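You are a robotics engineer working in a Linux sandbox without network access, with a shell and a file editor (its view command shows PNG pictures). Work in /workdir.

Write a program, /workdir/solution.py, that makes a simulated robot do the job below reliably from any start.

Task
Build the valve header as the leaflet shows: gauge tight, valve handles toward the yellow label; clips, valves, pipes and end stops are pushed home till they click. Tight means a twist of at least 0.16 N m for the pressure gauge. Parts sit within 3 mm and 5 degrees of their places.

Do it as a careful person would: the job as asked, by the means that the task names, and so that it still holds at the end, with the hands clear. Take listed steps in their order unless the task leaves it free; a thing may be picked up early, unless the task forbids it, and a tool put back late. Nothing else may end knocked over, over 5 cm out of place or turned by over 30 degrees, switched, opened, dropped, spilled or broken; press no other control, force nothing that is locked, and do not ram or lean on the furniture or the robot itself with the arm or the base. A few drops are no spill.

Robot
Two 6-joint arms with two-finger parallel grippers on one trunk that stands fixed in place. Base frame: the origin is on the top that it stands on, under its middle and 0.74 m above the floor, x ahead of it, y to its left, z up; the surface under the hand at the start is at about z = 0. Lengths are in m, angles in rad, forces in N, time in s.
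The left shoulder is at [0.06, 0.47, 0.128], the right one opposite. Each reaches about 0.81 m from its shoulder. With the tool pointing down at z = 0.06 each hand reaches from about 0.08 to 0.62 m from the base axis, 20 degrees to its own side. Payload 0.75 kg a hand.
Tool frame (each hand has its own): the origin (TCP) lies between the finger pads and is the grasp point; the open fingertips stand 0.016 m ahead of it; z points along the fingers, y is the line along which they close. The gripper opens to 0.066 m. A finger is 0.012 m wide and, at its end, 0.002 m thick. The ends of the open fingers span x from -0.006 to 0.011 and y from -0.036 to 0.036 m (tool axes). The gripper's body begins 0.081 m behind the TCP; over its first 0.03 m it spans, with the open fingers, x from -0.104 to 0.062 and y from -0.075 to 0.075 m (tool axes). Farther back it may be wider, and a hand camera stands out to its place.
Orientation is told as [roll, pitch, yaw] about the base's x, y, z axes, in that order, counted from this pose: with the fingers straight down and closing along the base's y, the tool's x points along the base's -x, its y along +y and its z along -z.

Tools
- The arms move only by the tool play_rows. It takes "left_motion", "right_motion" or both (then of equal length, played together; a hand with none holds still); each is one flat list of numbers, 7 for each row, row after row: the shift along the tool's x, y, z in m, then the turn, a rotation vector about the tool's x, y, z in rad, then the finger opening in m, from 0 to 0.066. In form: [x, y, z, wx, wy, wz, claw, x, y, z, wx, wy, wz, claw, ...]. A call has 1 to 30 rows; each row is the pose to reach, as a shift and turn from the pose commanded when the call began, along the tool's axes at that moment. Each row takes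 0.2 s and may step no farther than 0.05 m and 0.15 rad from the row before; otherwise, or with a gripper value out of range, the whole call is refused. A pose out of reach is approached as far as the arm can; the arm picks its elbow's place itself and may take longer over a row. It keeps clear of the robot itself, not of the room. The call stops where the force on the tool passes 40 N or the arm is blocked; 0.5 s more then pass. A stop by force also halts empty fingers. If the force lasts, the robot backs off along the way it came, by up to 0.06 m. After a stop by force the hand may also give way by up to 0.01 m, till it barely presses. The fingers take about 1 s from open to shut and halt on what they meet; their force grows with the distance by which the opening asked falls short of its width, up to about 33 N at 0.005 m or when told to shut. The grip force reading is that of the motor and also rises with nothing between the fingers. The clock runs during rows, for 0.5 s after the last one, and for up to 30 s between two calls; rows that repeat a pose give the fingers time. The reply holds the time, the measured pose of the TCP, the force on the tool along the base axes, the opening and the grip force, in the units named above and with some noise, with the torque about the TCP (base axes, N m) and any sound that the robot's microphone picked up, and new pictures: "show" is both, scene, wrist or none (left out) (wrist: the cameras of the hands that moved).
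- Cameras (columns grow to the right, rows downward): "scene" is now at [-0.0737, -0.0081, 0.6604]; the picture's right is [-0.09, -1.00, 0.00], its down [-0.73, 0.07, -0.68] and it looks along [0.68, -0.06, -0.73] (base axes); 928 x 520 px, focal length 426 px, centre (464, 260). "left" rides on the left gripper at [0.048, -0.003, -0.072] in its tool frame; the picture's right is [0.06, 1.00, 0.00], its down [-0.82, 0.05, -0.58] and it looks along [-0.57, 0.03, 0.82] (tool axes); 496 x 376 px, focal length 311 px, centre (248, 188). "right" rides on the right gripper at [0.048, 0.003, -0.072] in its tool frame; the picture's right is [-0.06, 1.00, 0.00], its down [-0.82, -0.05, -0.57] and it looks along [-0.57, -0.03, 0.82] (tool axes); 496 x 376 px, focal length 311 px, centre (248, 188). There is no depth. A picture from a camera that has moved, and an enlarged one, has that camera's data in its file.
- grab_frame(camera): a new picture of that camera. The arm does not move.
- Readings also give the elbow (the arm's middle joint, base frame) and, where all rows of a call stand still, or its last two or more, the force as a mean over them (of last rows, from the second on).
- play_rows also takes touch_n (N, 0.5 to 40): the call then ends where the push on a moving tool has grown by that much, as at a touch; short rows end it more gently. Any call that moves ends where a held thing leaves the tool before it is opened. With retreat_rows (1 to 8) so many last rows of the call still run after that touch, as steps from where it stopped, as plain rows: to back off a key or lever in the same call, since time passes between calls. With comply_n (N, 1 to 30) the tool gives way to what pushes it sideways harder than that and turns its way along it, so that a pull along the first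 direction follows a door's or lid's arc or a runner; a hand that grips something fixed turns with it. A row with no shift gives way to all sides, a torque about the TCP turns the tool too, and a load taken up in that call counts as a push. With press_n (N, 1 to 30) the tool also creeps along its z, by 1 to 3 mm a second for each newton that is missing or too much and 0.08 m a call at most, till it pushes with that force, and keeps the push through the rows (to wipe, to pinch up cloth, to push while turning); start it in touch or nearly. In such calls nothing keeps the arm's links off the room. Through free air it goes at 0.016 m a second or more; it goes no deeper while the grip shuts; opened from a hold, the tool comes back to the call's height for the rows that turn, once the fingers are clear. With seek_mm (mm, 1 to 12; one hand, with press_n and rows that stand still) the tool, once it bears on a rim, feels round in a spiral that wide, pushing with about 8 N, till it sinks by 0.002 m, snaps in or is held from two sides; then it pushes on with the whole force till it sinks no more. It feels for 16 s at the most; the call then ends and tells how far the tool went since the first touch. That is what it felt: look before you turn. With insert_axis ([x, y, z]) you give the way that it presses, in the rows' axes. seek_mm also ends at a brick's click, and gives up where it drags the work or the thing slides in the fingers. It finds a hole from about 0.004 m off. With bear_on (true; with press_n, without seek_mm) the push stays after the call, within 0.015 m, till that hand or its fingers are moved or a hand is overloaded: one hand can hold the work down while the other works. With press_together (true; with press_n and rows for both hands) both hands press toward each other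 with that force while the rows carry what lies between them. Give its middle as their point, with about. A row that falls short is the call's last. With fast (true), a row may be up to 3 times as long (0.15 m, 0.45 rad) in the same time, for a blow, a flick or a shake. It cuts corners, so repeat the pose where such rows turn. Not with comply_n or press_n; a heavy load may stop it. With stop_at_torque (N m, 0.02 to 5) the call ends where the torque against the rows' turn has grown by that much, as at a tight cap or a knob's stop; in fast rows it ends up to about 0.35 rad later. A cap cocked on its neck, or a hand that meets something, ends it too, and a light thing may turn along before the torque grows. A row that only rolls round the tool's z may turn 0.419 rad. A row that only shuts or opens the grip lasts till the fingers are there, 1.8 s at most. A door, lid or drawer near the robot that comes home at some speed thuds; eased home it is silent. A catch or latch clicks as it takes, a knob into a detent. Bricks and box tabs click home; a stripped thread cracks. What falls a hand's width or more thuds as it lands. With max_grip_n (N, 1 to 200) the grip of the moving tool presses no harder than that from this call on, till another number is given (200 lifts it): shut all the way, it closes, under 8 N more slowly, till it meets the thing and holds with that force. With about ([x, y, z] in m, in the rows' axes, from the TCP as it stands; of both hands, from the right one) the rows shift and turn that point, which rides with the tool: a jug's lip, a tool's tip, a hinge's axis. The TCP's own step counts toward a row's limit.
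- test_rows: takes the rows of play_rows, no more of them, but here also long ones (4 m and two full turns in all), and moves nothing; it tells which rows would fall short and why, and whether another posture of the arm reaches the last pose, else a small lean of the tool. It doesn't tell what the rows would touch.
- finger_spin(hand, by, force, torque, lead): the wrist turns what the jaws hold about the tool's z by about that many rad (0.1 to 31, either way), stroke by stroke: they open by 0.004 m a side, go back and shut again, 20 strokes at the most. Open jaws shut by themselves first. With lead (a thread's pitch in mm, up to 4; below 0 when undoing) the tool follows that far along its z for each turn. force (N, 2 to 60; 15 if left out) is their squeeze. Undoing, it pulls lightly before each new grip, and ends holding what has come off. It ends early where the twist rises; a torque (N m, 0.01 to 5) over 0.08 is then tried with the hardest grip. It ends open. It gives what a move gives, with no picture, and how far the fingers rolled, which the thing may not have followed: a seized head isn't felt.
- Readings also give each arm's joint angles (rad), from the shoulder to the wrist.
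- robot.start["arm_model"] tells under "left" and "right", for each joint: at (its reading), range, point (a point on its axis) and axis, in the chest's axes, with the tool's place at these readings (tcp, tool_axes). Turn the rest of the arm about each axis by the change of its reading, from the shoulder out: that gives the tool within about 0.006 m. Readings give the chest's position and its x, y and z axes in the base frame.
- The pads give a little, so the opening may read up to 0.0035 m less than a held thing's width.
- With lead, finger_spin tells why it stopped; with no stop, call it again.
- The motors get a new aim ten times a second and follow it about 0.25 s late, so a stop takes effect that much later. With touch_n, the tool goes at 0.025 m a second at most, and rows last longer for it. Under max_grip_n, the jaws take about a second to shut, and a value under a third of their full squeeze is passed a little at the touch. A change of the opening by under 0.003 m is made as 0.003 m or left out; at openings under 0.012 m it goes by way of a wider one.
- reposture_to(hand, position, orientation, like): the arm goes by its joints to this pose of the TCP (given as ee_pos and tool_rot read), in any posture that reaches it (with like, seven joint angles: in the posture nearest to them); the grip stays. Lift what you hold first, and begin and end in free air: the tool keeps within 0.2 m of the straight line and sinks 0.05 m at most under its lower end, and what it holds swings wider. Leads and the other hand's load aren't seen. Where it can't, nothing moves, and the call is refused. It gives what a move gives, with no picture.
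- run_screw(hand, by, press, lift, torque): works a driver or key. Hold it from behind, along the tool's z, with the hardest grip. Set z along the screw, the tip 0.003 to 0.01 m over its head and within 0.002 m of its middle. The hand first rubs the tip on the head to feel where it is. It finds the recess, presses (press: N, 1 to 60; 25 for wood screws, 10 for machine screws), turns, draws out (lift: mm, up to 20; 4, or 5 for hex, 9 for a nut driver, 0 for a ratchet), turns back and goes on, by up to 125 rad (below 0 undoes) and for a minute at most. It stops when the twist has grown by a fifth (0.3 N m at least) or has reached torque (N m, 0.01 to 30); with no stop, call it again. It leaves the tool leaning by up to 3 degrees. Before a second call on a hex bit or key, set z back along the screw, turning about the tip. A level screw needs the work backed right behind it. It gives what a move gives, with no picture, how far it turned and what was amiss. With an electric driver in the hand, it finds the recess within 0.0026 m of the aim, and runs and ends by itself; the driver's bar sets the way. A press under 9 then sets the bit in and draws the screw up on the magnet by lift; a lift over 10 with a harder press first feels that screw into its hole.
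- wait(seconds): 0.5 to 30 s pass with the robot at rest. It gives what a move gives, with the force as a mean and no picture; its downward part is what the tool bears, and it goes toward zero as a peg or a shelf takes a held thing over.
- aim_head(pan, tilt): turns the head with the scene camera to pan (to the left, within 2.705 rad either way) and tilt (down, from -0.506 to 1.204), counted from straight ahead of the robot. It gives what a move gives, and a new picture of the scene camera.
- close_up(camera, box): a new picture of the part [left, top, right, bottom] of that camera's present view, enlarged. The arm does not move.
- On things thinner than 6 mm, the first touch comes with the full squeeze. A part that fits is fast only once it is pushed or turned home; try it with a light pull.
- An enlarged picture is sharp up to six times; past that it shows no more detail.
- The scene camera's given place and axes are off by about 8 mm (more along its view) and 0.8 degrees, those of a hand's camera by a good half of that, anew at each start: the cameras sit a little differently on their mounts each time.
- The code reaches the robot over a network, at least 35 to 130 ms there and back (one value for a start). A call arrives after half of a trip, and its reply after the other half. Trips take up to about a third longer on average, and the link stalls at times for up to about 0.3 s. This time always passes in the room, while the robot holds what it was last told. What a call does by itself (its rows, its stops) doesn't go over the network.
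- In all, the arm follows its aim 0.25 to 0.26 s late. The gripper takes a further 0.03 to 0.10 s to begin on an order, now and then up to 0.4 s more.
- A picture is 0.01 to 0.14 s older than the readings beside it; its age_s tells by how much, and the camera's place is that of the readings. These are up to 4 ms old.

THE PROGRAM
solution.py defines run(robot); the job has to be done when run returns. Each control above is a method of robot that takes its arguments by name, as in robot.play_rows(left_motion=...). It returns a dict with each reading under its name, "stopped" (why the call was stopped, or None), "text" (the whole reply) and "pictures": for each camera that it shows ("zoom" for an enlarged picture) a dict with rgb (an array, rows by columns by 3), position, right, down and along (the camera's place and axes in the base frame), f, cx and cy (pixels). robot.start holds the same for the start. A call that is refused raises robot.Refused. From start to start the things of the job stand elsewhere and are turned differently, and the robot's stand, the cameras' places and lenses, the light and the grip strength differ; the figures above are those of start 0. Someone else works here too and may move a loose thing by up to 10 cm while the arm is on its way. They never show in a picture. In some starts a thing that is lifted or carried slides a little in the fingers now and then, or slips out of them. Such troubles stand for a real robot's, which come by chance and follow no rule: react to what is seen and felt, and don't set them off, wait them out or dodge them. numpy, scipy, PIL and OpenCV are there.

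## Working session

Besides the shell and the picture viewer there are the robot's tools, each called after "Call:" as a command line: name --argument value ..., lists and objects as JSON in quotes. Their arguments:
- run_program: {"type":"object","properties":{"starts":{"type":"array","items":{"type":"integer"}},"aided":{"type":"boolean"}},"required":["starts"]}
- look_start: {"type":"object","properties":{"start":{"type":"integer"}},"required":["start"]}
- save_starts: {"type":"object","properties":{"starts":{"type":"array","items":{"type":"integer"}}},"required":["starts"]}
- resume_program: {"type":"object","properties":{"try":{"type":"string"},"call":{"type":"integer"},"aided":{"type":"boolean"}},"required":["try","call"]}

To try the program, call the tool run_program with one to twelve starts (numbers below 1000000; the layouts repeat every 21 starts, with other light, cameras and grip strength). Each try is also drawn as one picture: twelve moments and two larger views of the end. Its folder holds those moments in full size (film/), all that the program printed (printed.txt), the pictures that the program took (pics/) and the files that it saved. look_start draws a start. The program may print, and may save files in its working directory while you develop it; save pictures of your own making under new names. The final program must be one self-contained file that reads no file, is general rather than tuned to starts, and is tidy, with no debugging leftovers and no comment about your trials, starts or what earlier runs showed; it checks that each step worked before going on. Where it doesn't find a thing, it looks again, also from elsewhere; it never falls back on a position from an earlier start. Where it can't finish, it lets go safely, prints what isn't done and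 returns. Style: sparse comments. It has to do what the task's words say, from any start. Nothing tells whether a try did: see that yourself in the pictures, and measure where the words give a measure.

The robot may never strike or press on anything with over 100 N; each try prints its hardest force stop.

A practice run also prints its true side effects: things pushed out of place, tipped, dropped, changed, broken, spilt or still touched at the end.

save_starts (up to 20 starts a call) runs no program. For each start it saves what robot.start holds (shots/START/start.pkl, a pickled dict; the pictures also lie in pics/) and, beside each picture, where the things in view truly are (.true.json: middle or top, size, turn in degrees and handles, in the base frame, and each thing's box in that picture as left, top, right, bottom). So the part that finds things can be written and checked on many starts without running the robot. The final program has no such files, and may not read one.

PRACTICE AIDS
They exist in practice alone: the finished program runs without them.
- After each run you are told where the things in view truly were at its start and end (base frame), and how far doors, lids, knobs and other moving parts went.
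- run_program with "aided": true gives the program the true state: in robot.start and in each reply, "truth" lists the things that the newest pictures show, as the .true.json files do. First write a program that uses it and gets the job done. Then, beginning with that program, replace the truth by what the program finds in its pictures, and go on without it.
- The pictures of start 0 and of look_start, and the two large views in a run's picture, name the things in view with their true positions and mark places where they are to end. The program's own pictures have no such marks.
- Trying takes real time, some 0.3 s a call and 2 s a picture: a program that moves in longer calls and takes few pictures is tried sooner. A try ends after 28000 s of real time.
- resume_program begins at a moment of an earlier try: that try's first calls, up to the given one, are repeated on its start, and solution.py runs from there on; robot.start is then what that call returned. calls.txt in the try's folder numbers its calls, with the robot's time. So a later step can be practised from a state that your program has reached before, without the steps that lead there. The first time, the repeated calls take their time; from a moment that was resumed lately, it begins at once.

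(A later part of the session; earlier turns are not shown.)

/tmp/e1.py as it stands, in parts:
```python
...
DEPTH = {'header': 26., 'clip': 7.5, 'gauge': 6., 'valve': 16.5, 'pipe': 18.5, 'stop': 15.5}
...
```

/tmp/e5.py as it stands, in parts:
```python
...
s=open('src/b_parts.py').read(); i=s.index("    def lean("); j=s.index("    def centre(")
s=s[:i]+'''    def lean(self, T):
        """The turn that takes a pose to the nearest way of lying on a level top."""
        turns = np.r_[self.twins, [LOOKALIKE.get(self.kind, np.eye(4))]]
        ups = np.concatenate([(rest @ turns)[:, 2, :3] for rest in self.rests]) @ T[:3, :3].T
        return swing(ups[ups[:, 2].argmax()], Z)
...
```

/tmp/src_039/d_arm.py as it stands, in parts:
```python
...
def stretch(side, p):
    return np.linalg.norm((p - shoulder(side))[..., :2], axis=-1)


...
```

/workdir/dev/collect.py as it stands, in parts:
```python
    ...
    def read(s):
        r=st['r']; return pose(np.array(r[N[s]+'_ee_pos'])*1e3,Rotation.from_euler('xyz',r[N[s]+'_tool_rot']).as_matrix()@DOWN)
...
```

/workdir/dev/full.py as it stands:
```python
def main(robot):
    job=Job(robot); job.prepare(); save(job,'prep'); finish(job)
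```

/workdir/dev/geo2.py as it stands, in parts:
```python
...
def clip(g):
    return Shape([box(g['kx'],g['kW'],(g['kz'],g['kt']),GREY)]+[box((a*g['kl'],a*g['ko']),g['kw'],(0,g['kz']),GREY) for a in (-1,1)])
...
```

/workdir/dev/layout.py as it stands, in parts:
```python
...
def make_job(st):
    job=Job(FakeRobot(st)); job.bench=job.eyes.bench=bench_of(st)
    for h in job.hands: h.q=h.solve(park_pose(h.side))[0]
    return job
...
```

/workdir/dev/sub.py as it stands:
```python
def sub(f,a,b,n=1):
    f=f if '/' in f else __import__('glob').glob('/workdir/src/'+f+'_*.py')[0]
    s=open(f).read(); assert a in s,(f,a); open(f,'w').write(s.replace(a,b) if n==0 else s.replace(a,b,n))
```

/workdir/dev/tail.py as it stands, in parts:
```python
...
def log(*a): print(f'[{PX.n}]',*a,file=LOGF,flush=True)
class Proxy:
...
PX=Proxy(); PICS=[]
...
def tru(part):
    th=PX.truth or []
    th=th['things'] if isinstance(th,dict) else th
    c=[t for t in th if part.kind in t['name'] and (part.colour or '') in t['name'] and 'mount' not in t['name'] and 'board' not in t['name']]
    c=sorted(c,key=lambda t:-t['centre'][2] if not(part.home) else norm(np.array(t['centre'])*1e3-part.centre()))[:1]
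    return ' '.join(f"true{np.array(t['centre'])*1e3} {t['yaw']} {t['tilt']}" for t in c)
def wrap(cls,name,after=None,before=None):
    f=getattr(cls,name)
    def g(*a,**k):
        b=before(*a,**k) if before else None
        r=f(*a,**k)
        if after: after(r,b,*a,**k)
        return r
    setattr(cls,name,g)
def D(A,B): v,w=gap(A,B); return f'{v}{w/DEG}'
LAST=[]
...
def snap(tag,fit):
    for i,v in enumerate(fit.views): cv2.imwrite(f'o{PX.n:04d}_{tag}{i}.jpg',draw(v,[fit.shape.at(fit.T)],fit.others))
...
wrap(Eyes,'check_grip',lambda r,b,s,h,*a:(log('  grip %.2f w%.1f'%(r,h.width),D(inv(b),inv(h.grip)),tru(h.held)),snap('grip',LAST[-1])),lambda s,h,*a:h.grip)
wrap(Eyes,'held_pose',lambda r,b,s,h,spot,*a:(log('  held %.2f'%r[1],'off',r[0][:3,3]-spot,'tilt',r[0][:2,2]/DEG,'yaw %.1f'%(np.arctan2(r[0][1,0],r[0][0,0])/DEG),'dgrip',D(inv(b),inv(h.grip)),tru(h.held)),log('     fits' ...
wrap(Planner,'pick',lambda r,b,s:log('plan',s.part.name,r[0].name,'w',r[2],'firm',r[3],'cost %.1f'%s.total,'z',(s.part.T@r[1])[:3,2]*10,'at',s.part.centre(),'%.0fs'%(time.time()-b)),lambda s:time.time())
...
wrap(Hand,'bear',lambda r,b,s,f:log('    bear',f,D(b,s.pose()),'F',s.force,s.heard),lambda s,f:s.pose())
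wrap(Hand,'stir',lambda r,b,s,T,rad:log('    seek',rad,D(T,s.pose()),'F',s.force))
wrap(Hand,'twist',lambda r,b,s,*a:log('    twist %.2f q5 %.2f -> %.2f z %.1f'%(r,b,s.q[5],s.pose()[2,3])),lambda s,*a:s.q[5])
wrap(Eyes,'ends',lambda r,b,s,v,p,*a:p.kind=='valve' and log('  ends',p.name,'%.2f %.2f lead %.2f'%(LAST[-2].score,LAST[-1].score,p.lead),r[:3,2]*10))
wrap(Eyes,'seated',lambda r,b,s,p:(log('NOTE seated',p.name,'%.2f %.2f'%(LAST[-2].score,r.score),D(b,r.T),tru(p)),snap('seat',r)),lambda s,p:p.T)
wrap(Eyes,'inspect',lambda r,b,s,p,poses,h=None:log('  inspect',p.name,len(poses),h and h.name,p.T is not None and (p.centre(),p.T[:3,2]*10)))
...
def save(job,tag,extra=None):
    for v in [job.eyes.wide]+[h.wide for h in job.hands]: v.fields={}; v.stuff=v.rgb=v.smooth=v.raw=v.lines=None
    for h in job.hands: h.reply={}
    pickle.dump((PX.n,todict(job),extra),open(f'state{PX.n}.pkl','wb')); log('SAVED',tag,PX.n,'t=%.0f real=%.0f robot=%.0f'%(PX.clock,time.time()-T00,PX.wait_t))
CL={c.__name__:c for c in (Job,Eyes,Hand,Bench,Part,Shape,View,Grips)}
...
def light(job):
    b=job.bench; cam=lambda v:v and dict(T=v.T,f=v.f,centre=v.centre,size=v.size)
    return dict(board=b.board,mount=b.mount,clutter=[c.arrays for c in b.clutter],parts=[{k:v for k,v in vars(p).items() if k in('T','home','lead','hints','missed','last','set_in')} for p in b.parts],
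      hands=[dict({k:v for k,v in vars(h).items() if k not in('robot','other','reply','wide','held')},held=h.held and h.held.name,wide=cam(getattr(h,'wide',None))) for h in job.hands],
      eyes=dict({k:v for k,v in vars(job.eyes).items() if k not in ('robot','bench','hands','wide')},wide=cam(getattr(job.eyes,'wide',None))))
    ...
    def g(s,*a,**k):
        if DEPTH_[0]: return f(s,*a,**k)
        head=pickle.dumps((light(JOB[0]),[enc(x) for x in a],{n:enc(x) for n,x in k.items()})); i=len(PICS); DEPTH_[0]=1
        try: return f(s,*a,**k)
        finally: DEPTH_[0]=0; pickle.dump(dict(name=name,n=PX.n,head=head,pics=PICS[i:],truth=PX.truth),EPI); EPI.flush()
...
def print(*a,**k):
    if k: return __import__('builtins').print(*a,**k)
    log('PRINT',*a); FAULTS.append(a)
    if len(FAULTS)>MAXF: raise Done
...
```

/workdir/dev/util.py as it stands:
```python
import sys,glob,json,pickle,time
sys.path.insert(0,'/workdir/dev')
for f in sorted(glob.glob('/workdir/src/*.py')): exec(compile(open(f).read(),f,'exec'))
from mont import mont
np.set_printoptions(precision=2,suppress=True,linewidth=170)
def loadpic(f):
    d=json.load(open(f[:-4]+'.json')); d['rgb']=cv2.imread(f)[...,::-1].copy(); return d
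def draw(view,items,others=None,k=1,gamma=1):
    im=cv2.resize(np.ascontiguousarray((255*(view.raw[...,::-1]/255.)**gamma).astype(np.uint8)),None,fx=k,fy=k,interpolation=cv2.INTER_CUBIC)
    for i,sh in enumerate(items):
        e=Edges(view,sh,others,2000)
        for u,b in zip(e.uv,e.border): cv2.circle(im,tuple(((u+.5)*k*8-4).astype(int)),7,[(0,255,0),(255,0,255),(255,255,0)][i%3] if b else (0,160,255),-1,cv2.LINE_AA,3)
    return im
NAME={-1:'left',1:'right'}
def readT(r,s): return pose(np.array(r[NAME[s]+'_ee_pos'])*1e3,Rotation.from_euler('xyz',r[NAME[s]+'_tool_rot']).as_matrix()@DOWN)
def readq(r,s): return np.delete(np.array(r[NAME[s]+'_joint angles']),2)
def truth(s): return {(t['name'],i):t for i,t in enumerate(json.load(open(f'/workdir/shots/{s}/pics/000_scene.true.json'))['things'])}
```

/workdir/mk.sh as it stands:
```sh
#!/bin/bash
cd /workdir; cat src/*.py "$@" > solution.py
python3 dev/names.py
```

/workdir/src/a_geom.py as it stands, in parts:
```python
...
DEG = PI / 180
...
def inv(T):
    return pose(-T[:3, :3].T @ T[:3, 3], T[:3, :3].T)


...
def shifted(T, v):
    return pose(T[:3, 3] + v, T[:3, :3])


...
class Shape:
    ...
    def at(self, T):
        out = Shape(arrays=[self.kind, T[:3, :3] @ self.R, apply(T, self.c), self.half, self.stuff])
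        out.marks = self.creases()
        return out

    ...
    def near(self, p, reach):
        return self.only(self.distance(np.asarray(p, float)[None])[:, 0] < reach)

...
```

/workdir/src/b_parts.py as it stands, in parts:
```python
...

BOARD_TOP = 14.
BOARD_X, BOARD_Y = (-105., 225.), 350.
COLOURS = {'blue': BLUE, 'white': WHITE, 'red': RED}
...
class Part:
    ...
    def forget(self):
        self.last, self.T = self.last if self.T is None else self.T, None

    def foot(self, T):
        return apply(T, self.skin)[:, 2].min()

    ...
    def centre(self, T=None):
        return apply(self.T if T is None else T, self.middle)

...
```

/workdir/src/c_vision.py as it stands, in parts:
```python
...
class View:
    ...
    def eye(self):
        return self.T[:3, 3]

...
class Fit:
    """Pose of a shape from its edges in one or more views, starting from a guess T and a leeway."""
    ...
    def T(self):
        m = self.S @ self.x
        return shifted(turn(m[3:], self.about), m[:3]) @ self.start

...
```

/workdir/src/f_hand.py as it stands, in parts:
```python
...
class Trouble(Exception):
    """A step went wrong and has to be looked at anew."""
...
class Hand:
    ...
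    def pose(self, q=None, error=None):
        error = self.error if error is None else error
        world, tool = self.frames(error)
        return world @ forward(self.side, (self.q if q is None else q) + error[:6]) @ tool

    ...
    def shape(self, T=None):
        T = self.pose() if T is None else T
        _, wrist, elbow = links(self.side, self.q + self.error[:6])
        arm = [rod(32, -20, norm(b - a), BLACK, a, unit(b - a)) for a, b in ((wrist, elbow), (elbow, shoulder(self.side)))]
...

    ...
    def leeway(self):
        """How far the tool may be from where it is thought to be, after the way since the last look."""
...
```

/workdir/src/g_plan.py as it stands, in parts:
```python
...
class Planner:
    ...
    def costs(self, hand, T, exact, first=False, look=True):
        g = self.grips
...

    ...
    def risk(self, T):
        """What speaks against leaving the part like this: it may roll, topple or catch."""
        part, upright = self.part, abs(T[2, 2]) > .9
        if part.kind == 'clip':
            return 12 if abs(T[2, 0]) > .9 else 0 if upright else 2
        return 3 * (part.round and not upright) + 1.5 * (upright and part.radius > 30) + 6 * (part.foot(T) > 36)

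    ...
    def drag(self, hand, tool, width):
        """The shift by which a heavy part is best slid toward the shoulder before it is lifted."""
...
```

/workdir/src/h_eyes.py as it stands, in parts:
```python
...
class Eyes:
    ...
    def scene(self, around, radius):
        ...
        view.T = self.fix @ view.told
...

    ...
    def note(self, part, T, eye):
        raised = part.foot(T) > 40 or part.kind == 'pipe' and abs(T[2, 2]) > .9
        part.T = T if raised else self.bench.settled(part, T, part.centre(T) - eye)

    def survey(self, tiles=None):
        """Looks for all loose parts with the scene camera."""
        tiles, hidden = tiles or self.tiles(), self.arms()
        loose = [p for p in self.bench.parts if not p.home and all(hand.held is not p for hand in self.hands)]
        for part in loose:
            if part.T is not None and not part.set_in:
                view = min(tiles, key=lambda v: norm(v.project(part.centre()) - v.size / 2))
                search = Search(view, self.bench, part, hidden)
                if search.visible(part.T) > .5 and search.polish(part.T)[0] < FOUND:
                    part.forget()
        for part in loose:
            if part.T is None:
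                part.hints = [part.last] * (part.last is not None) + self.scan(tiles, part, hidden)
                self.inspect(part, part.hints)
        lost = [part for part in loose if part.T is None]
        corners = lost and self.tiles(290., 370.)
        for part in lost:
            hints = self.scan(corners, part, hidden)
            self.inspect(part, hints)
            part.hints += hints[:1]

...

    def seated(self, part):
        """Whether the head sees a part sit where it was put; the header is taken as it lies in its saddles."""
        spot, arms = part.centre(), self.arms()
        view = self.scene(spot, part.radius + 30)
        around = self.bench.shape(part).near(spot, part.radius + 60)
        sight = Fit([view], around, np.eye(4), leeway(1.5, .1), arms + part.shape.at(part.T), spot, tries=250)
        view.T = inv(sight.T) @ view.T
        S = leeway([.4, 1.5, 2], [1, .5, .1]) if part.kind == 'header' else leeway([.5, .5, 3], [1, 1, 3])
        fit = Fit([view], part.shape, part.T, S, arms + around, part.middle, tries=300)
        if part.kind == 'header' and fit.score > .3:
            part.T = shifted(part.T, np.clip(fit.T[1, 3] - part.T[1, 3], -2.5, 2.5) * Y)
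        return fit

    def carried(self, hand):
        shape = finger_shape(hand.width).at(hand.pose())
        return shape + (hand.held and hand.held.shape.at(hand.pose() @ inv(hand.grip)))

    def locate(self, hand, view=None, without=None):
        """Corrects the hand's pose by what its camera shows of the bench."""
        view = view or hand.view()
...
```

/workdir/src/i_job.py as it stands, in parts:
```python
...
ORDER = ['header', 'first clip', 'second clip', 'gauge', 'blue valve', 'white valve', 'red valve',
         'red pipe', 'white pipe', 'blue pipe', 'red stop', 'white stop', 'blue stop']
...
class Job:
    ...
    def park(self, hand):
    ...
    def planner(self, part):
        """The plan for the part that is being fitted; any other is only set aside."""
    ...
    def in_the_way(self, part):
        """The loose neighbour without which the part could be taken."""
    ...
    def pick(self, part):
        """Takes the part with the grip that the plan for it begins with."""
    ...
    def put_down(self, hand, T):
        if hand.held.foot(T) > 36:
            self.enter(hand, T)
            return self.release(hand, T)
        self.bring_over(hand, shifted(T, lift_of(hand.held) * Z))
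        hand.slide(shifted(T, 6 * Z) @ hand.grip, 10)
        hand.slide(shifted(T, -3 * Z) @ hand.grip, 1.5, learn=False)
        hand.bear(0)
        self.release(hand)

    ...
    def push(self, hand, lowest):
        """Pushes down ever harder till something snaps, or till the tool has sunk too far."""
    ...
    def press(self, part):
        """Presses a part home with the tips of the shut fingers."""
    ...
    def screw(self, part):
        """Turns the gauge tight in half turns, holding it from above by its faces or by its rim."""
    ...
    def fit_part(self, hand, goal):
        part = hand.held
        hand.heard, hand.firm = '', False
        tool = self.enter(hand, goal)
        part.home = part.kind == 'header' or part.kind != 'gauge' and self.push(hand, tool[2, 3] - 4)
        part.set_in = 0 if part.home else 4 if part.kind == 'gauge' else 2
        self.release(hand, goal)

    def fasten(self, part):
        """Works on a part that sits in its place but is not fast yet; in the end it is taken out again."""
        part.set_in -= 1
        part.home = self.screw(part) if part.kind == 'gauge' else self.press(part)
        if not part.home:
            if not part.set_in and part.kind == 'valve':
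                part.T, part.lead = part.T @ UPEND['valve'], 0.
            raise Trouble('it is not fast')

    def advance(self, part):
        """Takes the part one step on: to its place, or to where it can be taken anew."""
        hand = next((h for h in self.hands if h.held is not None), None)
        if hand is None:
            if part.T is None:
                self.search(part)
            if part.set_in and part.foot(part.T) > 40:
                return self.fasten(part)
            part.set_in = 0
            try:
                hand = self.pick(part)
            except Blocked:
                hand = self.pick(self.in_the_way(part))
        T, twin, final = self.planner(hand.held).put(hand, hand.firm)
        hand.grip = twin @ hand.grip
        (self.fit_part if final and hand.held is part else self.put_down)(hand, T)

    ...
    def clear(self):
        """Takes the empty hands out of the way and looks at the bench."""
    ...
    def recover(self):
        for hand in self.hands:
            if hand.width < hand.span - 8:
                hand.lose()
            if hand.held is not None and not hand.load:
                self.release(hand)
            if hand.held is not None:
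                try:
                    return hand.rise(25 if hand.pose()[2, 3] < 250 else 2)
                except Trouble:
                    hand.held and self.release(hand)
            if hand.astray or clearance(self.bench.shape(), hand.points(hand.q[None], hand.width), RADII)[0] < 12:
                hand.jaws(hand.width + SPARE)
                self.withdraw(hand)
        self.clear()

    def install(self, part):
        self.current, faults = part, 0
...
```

```bash
cd /workdir; grep -h "NOTE seated" runs/039*/log.txt | cut -c1-140 | sort -k4,5 | awk '{$1="";$2="";print}' | head -70
```

```text
  seated blue pipe 0.46 0.59 [-0. -0. -0.2][0.1 0.1 0. ] true[426. -18. 160.] 150.0 0
  seated blue pipe 0.43 0.51 [-0.1 -0.1 0.2][-0.5 0.3 0. ] true[425. -19. 160.] 149.0 0
  seated blue pipe 0.29 0.44 [ 0. -0.1 -2.2][ 0.7 0. -0. ] true[426. 83. 160.] -146.0 0
  seated blue stop 0.36 0.53 [-0. -0.2 -0.1][ 0.1 0.6 -0. ] true[424. -19. 198.] 131.0 0
  seated blue valve 0.34 0.52 [-0.8 0.2 1.3][-0.9 1.5 -0.8] true[432. -18. 105.] 89.0 2
  seated blue valve 0.20 0.43 [ 0. 2. -1.5][-0.1 -0.6 -2.4] true[433. 83. 105.] 92.0 1
  seated blue valve 0.36 0.54 [-0.4 0. 0.7][-1.5 0.9 -1. ] true[433. -16. 105.] 88.0 2
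  seated first clip 0.26 0.41 [ 0.2 -0.7 -2.4][ 0.4 -0.1 0.9] true[426. 174. 68.] -90.0 0
  seated first clip 0.34 0.46 [ 0.1 -0.3 -1.1][ 0.2 -0.5 0.2] true[426. 174. 68.] -90.0 0
  seated first clip 0.42 0.40 [-0.1 -0.2 -0.8][-0.2 0.1 -0.8] true[425. 74. 68.] -91.0 0
  seated first clip 0.34 0.41 [ 0.2 0.8 -0.2][-0.1 -0.3 -0.1] true[426. -74. 68.] -90.0 0
  seated first clip 0.40 0.45 [-0.1 -0.2 -1.2][-0.1 0.2 -0.4] true[426. 176. 68.] 90.0 0
  seated first clip 0.39 0.44 [ 0. -0.3 -0.2][ 0. -0.1 -0.2] true[427. 74. 68.] 90.0 0
  seated gauge 0.20 0.32 [ 0.4 -0.1 -1.6][ 0.3 -0.4 2.4] true[426. 136. 107.] 90.0 0
  seated gauge 0.38 0.37 [ 0.9 -0. 2.9][ 0.1 -1. 1.1] true[425. 35. 107.] 89.0 0
  seated gauge 0.40 0.39 [ 0.4 -0.6 1.8][-0. -0.3 2.5] true[426. 37. 107.] 90.0 0
  seated header 0.22 0.02 [0. 0. 0.1][-0. -0. 0.] true[426. 40. 43.] 89.0 2
  seated header 0.36 0.39 [ 0. -2. -1.5][-0.2 0. -0. ] true[426. 40. 66.] 90.0 0
  seated header 0.38 0.52 [-0.1 0.6 -0.4][-0.1 0. -0. ] true[426. 42. 66.] 90.0 0
  seated header 0.39 0.49 [-0.1 -0.5 -0.8][ 0. -0. -0.] true[425. -60. 66.] 90.0 0
  seated header 0.43 0.51 [-0. -0.4 -0.9][ 0. -0. -0.] true[425. 41. 66.] 90.0 0
  seated header 0.44 0.54 [ 0. -0.2 0. ][-0.1 0. 0. ] true[426. 41. 66.] 90.0 0
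  seated header 0.44 0.54 [-0.1 -0.6 -0.5][-0. -0.1 0. ] true[425. 40. 66.] 90.0 0
  seated header 0.46 0.51 [-0. 0.3 -0.8][ 0. -0. 0.] true[425. -59. 66.] 90.0 0
  seated red pipe 0.41 0.57 [-0.1 -0.1 -0.1][-0.4 0.2 0. ] true[ 424. -129. 160.] 120.0 0
  seated red pipe 0.32 0.44 [ 0. 0.9 -2.1][-0.7 -0. 0. ] true[425. -26. 161.] 123.0 1
  seated red pipe 0.40 0.60 [ 0.1 0.1 -0.8][-0.4 0.1 0. ] true[ 425. -126. 160.] 104.0 1
  seated red stop 0.41 0.59 [-0.1 -0.2 0.1][ 0.1 0.5 -0. ] true[ 425. -128. 198.] 162.0 0
  seated red stop 0.40 0.57 [ 0. 0.3 -1. ][-0.1 0.4 0. ] true[ 424. -128. 198.] -177.0 0
  seated red stop 0.24 0.51 [-0. -0.6 -1. ][0.2 0.1 0. ] true[425. -28. 198.] -19.0 0
  seated red valve 0.37 0.54 [-0.2 -0. -0.2][-0.2 0.5 -0.4] true[ 431. -129. 105.] 89.0 0
  seated red valve 0.27 0.40 [0.5 0.8 0.5][-2.2 -0.6 -2.6] true[433. -26. 105.] 92.0 3
  seated red valve 0.34 0.57 [-0.2 -0.2 -0.2][-0.2 0.5 -0. ] true[ 433. -127. 105.] 91.0 0
  seated second clip 0.35 0.46 [ 0. -0. -0.3][ 0.2 -0.3 -0. ] true[426. -76. 68.] 90.0 0
  seated second clip 0.24 0.44 [-0.2 -0.7 -2.2][0.3 0.3 0.5] true[426. -75. 68.] -90.0 0
  seated second clip 0.33 0.41 [ 0. 0.2 -0.8][-0. 0.1 -0.5] true[ 425. -176. 68.] -91.0 0
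  seated second clip 0.38 0.45 [ 0. 0.1 -0.8][ 0.2 -0.2 0.3] true[ 427. -175. 68.] -90.0 0
  seated white pipe 0.42 0.47 [0.1 0.2 0.4][-0.3 -0.1 -0. ] true[424. -74. 160.] 135.0 0
  seated white pipe 0.31 0.47 [ 0.2 0. -2.3][ 0.2 -0.3 0. ] true[425. 28. 160.] 149.0 0
  seated white pipe 0.44 0.45 [-0. 0. -0.][ 0.2 -0. -0. ] true[425. -72. 160.] 14.0 0
  seated white stop 0.46 0.41 [0. 0.4 0.1][-0.1 -0.1 0. ] true[424. -73. 198.] -173.0 1
  seated white stop 0.29 0.45 [ 0.1 0.7 -0.8][ 0. -0.3 -0. ] true[424. 29. 198.] -46.0 1
  seated white valve 0.29 0.54 [-0.9 -0. 0.2][0.7 1.5 0.3] true[432. -74. 105.] 91.0 1
  seated white valve 0.26 0.50 [ 0.3 0.6 -0.8][ 0.6 -0.4 -0.4] true[433. 27. 105.] 90.0 0
  seated white valve 0.32 0.54 [-0.7 -0.1 -0.1][0.8 1.2 0.8] true[433. -72. 105.] 93.0 1
```

```bash
cd /workdir; cat > /tmp/e2.py <<'E'
exec(open('dev/sub.py').read())
a=open('src/h_eyes.py').read(); i=a.index('    def seated(self'); j=a.index('    def carried(self')
a=a[:i]+'''    def seated(self, part):
        """Whether the head sees a part sit straight where it was put; if not, it is taken as it lies, or as lost."""
        spot, arms = part.centre(), self.arms()
        view = self.scene(spot, part.radius + 30)
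        around = self.bench.shape(part).near(spot, part.radius + 60)
        sight = Fit([view], around, np.eye(4), leeway(1.5, .1), arms + part.shape.at(part.T), spot, tries=250)
        view.T = inv(sight.T) @ view.T
        S = leeway([.4, 1.5, 2], [1, .5, .1]) if part.kind == 'header' else leeway([1, 1, 3], [7, 7, 5])
        fit = Fit([view], part.shape, part.T, S, arms + around, part.middle, tries=500)
        if fit.score < .22:
            return part.forget()
        if fit.T[2, 2] < np.cos((1.5 if part.kind == 'header' else 10) * DEG) or fit.T[2, 3] > part.T[2, 3] + 7:
            part.T = fit.T
            return False
        if part.kind == 'header':
            part.T = shifted(part.T, np.clip(fit.T[1, 3] - part.T[1, 3], -2.5, 2.5) * Y)
        return True

'''+a[j:]
open('src/h_eyes.py','w').write(a)
sub('h','''            if part.T is not None and not part.set_in:
''','''            if part.T is not None and part.foot(part.T) < RAISED:
''')
sub('h','''raised = part.foot(T) > 40 or''','''raised = part.foot(T) > RAISED or''')
sub('b','''BOARD_TOP = 14.
''','''BOARD_TOP, RAISED = 14., 36.
''')
sub('g','''part.foot(T) > 36''','''part.foot(T) > RAISED''')
sub('i','''hand.held.foot(T) > 36''','''hand.held.foot(T) > RAISED''')
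sub('i','''            if part.set_in and part.foot(part.T) > 40:''','''            if part.set_in and part.foot(part.T) > RAISED:''')
sub('i','''        part.home = part.kind == 'header' or part.kind != 'gauge' and self.push(hand, tool[2, 3] - 4)
''','''        part.home = part.kind not in ('header', 'gauge') and self.push(hand, tool[2, 3] - 4)
''')
sub('i','''        part.set_in -= 1
        part.home = self.screw(part) if part.kind == 'gauge' else self.press(part)
''','''        part.set_in -= 1
        for hand in self.hands:
            self.park(hand)
        if not self.eyes.seated(part):
            part.set_in = 0
            raise Trouble('it does not sit in its place')
        part.home = part.kind == 'header' or (self.screw if part.kind == 'gauge' else self.press)(part)
''')
sub('i','''                    self.clear()
                    return self.eyes.seated(part)
''','''                    return self.clear()
''')
sub('dev/tail.py','''wrap(Hand,'stir',lambda r,b,s,T,rad:log('    seek',rad,D(T,s.pose()),'F',s.force))''','''wrap(Hand,'tap',lambda r,b,s,T,top:log('    tap',(T-TOOL_[0])[:2,3],'->',((s.pose()-TOOL_[0])@inv(s.grip))[:3,3],'F',s.force))
TOOL_=[0]
wrap(Job,'feel',lambda r,b,s,h,tool:log('NOTE feel',h.held.name,bool(r),PX.n-b),lambda s,h,tool:(TOOL_.__setitem__(0,tool),PX.n)[1])''')
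sub('dev/tail.py','''wrap(Eyes,'seated',lambda r,b,s,p:(log('NOTE seated',p.name,'%.2f %.2f'%(LAST[-2].score,r.score),D(b,r.T),tru(p)),snap('seat',r)),lambda s,p:p.T)''','''wrap(Eyes,'seated',lambda r,b,s,p:(log('NOTE seated',p.name,r,'%.2f %.2f'%(LAST[-2].score,LAST[-1].score),D(b,LAST[-1].T),p.T is not None and tru(p)),snap('seat',LAST[-1])),lambda s,p:p.T)''')
sub('dev/tail.py',"""log('     fits',[round(f.score,2) for f in LAST[-4:]],[(f.S@f.x)[:3] for f in LAST[-3:]]),snap('heldA',LAST[-4]),snap('heldB',LAST[-1]))""","""snap('heldA',LAST[-2]),snap('heldB',LAST[-1]))""")
sub('dev/tail.py',"""log('SAVED',tag,PX.n,""","""log('SAVED',tag,PX.n,tru(job.bench[tag]) if tag in ORDER else '',""")
sub('dev/tail.py',"""'last','set_in')""","""'last','set_in','used','failed')""")
sub('dev/tail.py',"MAXF=8","MAXF=12")
sub('dev/S','|    seek','')
E
python3 /tmp/e2.py; ./mk.sh dev/tail.py dev/full.py; (python3 dev/layout.py 0 1 2 3 4 5 6 7 8 9 10 > /tmp/l1.txt 2>&1 &) ; python3 dev/layout.py 11 12 13 14 15 16 17 18 19 20 > /tmp/l2.txt 2>&1; sleep 20; cat /tmp/l1.txt /tmp/l2.txt
```

```text
Still running in the background as job /tmp/bash_jobs.1000/3e0c9c391d67 (pid 24091).
```

```bash
cat /tmp/bash_jobs.1000/3e0c9c391d67/std*
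```

```text
0 my50 |he 4:[601]l16(z141 to 425 50)/45/1.6 |fc 0:l45/11/1.6 |sc 3:r45/0/1.0 |ga 0:l22/0/1.2 |bv 11:r62>r37/53/1.3 |wv 18:r62>r24/75/1.7 |rv 2:r37/68/1.8 |rp 1:l16/39/1.2 |wp 0:l16/28/1.2 |bp 0:l16/17/1.2 |rs 1:r24/34/1.2 |ws 1:l24/34/1.2 |bs 4:r24/39/0.7 70s
1 my-50 |he 17:[627]r16>(z236 to 543 -479)[473]r25(z117 to 425 -50)/23/1.3 |fc 11:l30>l45/11/1.2 |sc 0:r45/0/1.5 |ga 11:l50>l50/56/1.5 |bv 1:r37/53/1.5 |wv 2:r37/60/1.9 |rv 1:r37/53/1.9 |rp 2:l16/56/1.0 |wp 1:l16/51/1.2 |bp 1:l16/39/1.2 |rs 0:r24/11/1.2 |ws 3:l24/45/1.0 |bs 1:r24/34/1.2 67s
2 my50 |he 10:[598]l16(z144 to 425 50)/45/1.6 |fc 3:l45/23/1.7 |sc 1:r45/23/1.4 |ga 2:l50/56/1.9 |bv 5:r24/75/1.5 |wv 11:r62>r37/53/1.5 |rv 0:r37/23/1.2 |rp 1:l16/39/1.2 |wp 0:l16/28/1.2 |bp 0:l16/17/1.2 |rs 24:r24>r24/34/1.2 |ws 1:l24/34/1.2 |bs 4:r24/39/0.7 79s
3 my-50 |he 19:[614]r16>(z237 to 537 -481)[502]r16(z238 to 425 -50)/23/1.4 |fc 1:l45/0/1.0 |sc 0:r45/0/1.4 |ga 16:l50>l50/45/1.4 |bv 12:r62>r37/53/1.7 |wv 2:r37/60/1.9 |rv 4:r24/83/2.1 |rp 2:l16/56/1.0 |wp 1:l16/51/1.2 |bp 1:l16/39/1.2 |rs 0:r24/11/1.2 |ws 4:l24/39/0.8 |bs 12:r24>r24/51/1.4 79s
4 my50 |he 8:[630]l16(z141 to 425 50)/45/1.6 |fc 0:l45/0/1.4 |sc 9:r20>r45/11/1.2 |ga 9:l50>l50/56/1.9 |bv 2:r37/53/1.3 |wv 6:r24/75/1.7 |rv 16:r37>r37/68/1.8 |rp 1:l16/39/1.2 |wp 0:l16/28/1.2 |bp 0:l16/17/1.2 |rs 1:r24/34/1.2 |ws 1:l24/34/1.2 |bs 2:r24/68/1.0 73s
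5 my50 |he FAIL(no grip b)[575.  47.  30.] |fc 0:l45/0/1.5 |sc 0:r45/11/1.2 |ga 9:l50/34/1.7 |bv 2:r37/53/1.3 |wv 2:r37/45/1.4 |rv 8:r37>r37/68/1.8 |rp 1:l16/39/1.2 |wp 0:l16/28/1.2 |bp 0:l16/17/1.2 |rs 11:r24>r24/51/1.5 |ws 1:l24/34/1.2 |bs 4:r24/39/0.7 75s
6 my-50 |he 17:[611]r16>(z217 to 543 -481)[473]r25(z259 to 425 -50)/23/1.3 |fc 0:l45/11/1.2 |sc 0:r45/0/1.4 |ga 3:l50/56/1.5 |bv 12:r62>r37/53/1.7 |wv 7:r24/75/2.0 |rv 11:r62>r37/53/1.9 |rp 2:l16/56/1.0 |wp 1:l16/51/1.2 |bp 1:l16/39/1.2 |rs 0:r24/11/1.2 |ws 4:l24/39/0.8 |bs 1:r24/34/1.2 64s
7 my50 |he 15:[649]l16(z145 to 425 50)/45/1.5 |fc 4:l45/34/1.8 |sc 13:r45/56/1.7 |ga 0:l22/0/1.2 |bv 2:r37/53/1.3 |wv 2:r37/45/1.4 |rv 2:r37/68/1.8 |rp 1:l16/39/1.2 |wp 0:l16/28/1.2 |bp 0:l16/17/1.2 |rs 6:r24/90/1.5 |ws 1:l24/34/1.2 |bs 4:r24/39/0.7 58s
8 my50 |he 4:[601]l16(z141 to 425 50)/45/1.6 |fc 8:l20>l45/0/1.4 |sc 0:r45/11/1.2 |ga 2:l50/56/1.9 |bv 7:r37>r37/53/1.3 |wv 7:r37/38/1.3 |rv 2:r37/68/1.8 |rp 1:l16/39/1.2 |wp 0:l16/28/1.2 |bp 0:l16/17/1.2 |rs 1:r24/34/1.2 |ws 1:l24/34/1.2 |bs 5:r24/39/0.7 65s
11 my50 |he 4:[601]l16(z141 to 425 50)/45/1.6 |fc 0:l45/11/1.6 |sc 12:r20>r45/11/1.2 |ga 9:l50>l50/45/1.8 |bv 3:r37/60/1.4 |wv 7:r37>r37/60/1.6 |rv 2:r37/68/1.8 |rp 1:l16/39/1.2 |wp 0:l16/28/1.2 |bp 0:l16/17/1.2 |rs 1:r24/34/1.2 |ws 1:l24/34/1.2 |bs 4:r24/39/0.7 69s
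12 my-50 |he 29:[644]r16>(z117 to 537 -480)[502]r16(z242 to 425 -50)/23/1.4 |fc 1:l45/23/1.4 |sc 0:r45/11/1.6 |ga 11:l50>l50/45/1.4 |bv 2:r37/53/1.7 |wv 4:r24/75/2.0 |rv 4:r24/83/2.1 |rp 2:l16/56/1.0 |wp 1:l16/51/1.2 |bp 1:l16/39/1.2 |rs 1:r24/23/1.3 |ws 3:l24/45/1.0 |bs 1:r24/34/1.2 60s
13 my50 |he 13:[622]r16(z144 to 425 50)/56/1.4 |fc 0:l45/11/1.6 |sc 0:r45/11/1.2 |ga 8:l50>l50/60/2.1 |bv 2:r37/53/1.3 |wv 12:r62>r37/53/1.5 |rv 2:r37/68/1.8 |rp 1:l16/39/1.2 |wp 0:l16/28/1.2 |bp 0:l16/17/1.2 |rs 1:r24/34/1.2 |ws 1:l24/34/1.2 |bs 4:r24/39/0.7 68s
14 my50 |he 8:[598]l16(z144 to 425 50)/45/1.5 |fc 16:l30>l45/0/1.4 |sc 0:r45/11/1.2 |ga 8:l50>l50/45/1.8 |bv 5:r24/75/1.5 |wv 4:r37/60/1.6 |rv 11:r62>r37/68/1.8 |rp 1:l16/39/1.2 |wp 0:l16/28/1.2 |bp 0:l16/17/1.2 |rs 1:r24/34/1.1 |ws 1:l24/34/1.2 |bs 4:r24/39/0.7 72s
15 my0 |he 16:[631]l16(z143 to 425 0)/45/1.4 |fc 2:l45/11/1.4 |sc 0:r45/0/1.3 |ga 5:l50/50/1.3 |bv 7:r37>r37/53/1.5 |wv 9:r37>r37/53/1.7 |rv 7:r37>r37/60/1.9 |rp 1:l16/51/1.2 |wp 1:l16/39/1.2 |bp 0:l16/28/1.2 |rs 1:r24/23/1.2 |ws 1:l24/39/1.1 |bs 3:r24/34/0.9 72s
16 my50 |he 9:[636]l16(z140 to 425 50)/45/1.6 |fc 10:l30>l45/0/1.4 |sc 0:r45/11/1.2 |ga 8:l50>l50/60/2.1 |bv 12:r62>r37/53/1.3 |wv 5:r37/60/1.6 |rv 6:r37/68/1.8 |rp 1:l16/39/1.2 |wp 0:l16/28/1.2 |bp 0:l16/17/1.2 |rs 1:r24/39/1.3 |ws 1:l24/34/1.2 |bs 4:r24/39/0.7 68s
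17 my-50 |he 23:[598]r16>(z175 to 543 -481)[473]r25(z259 to 425 -50)/23/1.3 |fc 1:l45/23/1.4 |sc 0:r45/0/1.4 |ga 2:l50/56/1.5 |bv 7:r37>r37/53/1.7 |wv 3:r37/53/1.8 |rv 1:r37/53/1.9 |rp 2:l16/56/1.0 |wp 1:l16/51/1.2 |bp 1:l16/39/1.2 |rs 1:r24/34/1.5 |ws 3:l24/45/1.0 |bs 1:r24/34/1.2 62s
18 my0 |he 7:[600]r16(z139 to 425 0)/45/1.6 |fc 1:l45/11/1.4 |sc 1:r45/23/1.6 |ga 0:l22/11/1.2 |bv 2:r37/53/1.3 |wv 2:r37/53/1.7 |rv 4:r37/75/2.0 |rp 1:l16/51/1.2 |wp 1:l16/39/1.2 |bp 0:l16/28/1.2 |rs 3:r24/17/1.1 |ws 1:l24/39/1.1 |bs 2:r24/39/1.1 54s
19 my50 |he 3:[601]l25(z119 to 425 50)/34/1.4 |fc 0:l45/0/1.4 |sc 3:r45/23/1.4 |ga 8:l50>l50/45/1.8 |bv 2:r37/53/1.3 |wv 12:r62>r37/45/1.4 |rv 2:r37/68/1.8 |rp 1:l16/39/1.2 |wp 0:l16/28/1.2 |bp 0:l16/17/1.2 |rs 1:r24/34/1.2 |ws 1:l24/34/1.2 |bs 2:r24/68/1.0 63s
20 my50 |he 14:[594]l16>(z276 to 537 480)[482]l25(z231 to 425 50)/23/1.3 |fc 0:l45/11/1.6 |sc 2:r45/23/1.4 |ga 2:l50/56/1.9 |bv 11:r24/83/1.5 |wv 2:r37/45/1.4 |rv 2:r37/68/1.8 |rp 1:l16/39/1.2 |wp 0:l16/28/1.2 |bp 0:l16/17/1.2 |rs 1:r24/34/1.2 |ws 1:l24/34/1.2 |bs 12:r24>r24/73/1.1 73s
```

```bash
cd /workdir; cat /tmp/l1.txt | tail -2; grep "plan header\|put" runs/039_start47/log.txt | head -3; cat > /tmp/t5.py <<'E'
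import sys; sys.argv=sys.argv[:1]
src=open('/workdir/dev/layout.py').read().split("if __name__")[0]; exec(src)
for lift in (36,38):
    DEPTH['header']=lift-12
    job=make_job(5); p=job.current=job.bench['header']; pl=job.planner(p); g=pl.grips
    first=np.array([pl.costs(h,p.T,True,True) for h in job.hands])
    print(lift,np.isfinite(first).sum((1,2)),np.isfinite(pl.finish).sum(1),p.T[:3,3],p.T[:3,1])
    try: pl.pick(); print(pl.total)
    except Blocked: print('blocked; in the way:',job.in_the_way(p).name)
    sh,fr=pl.drags; print(fr.sum(1))
    for h,c,t in np.argwhere(np.isfinite(first))[::6]:
        hand,tool=job.hands[h],p.T@g.T[c,t]; print(h,round(first[h,c,t],1),round(stretch(hand.side,tool[:3,3])),round(stretch(hand.side,tool[:3,3]+pl.drag(hand,tool,g.width[c]))),end=' | ')
E
python3 /tmp/t5.py
```

```text
8 my50 |he 4:[601]l16(z141 to 425 50)/45/1.6 |fc 8:l20>l45/0/1.4 |sc 0:r45/11/1.2 |ga 2:l50/56/1.9 |bv 7:r37>r37/53/1.3 |wv 7:r37/38/1.3 |rv 2:r37/68/1.8 |rp 1:l16/39/1.2 |wp 0:l16/28/1.2 |bp 0:l16/17/1.2 |rs 1:r24/34/1.2 |ws 1:l24/34/1.2 |bs 5:r24/39/0.7 65s
9 my50 |he 4:[601]l16(z141 to 425 50)/45/1.6 |fc 0:l45/0/1.4 |sc 16:r45/56/1.7 |ga 6:l50/69/2.2 |bv 11:r62>r37/53/1.3 |wv 5:r24/75/1.7 |rv 9:r37>r37/68/1.8 |rp 1:l16/39/1.2 |wp 0:l16/28/1.2 |bp 0:l16/17/1.2 |rs 12:r24/45/1.3 |ws 1:l24/34/1.2 |bs 4:r24/39/0.7 66s
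[31] plan header left w 15.8 firm True cost 16.8 z [ 1.7 -6.9 -7.1] at [576.9  29.7  30.1] 2s
[42]  put True [428.8  35.4  57.5] z [ 1.7 -6.8 -7.1] 0s
[72]  put True [426.6 -89.9  58.5] z [-0.1  1.4 -9.9] 0s
36 [13  6] [17 13] [575.  50.  30.] [0. 1. 0.]
blocked; in the way: gauge
[1 1 1 1 1 1 2 1 1 1 1 1 1 1 1 1 1 1 1 1 1 1 1 1 1 1 1 1 1 1 1 1 1 1 1 1]
0 4.8 676 674 | 0 16.2 674 673 | 0 6.6 673 671 | 1 6.6 712 712 | 38 [13  6] [17 13] [575.  50.  30.] [0. 1. 0.]
blocked; in the way: gauge
[1 1 1 1 1 1 2 1 1 1 1 1 1 1 1 1 1 1 1 1 1 1 1 1 1 1 1 1 1 1 1 1 1 1 1 1]
0 4.8 676 674 | 0 16.3 674 673 | 0 6.6 673 671 | 1 6.8 712 712 | 
```

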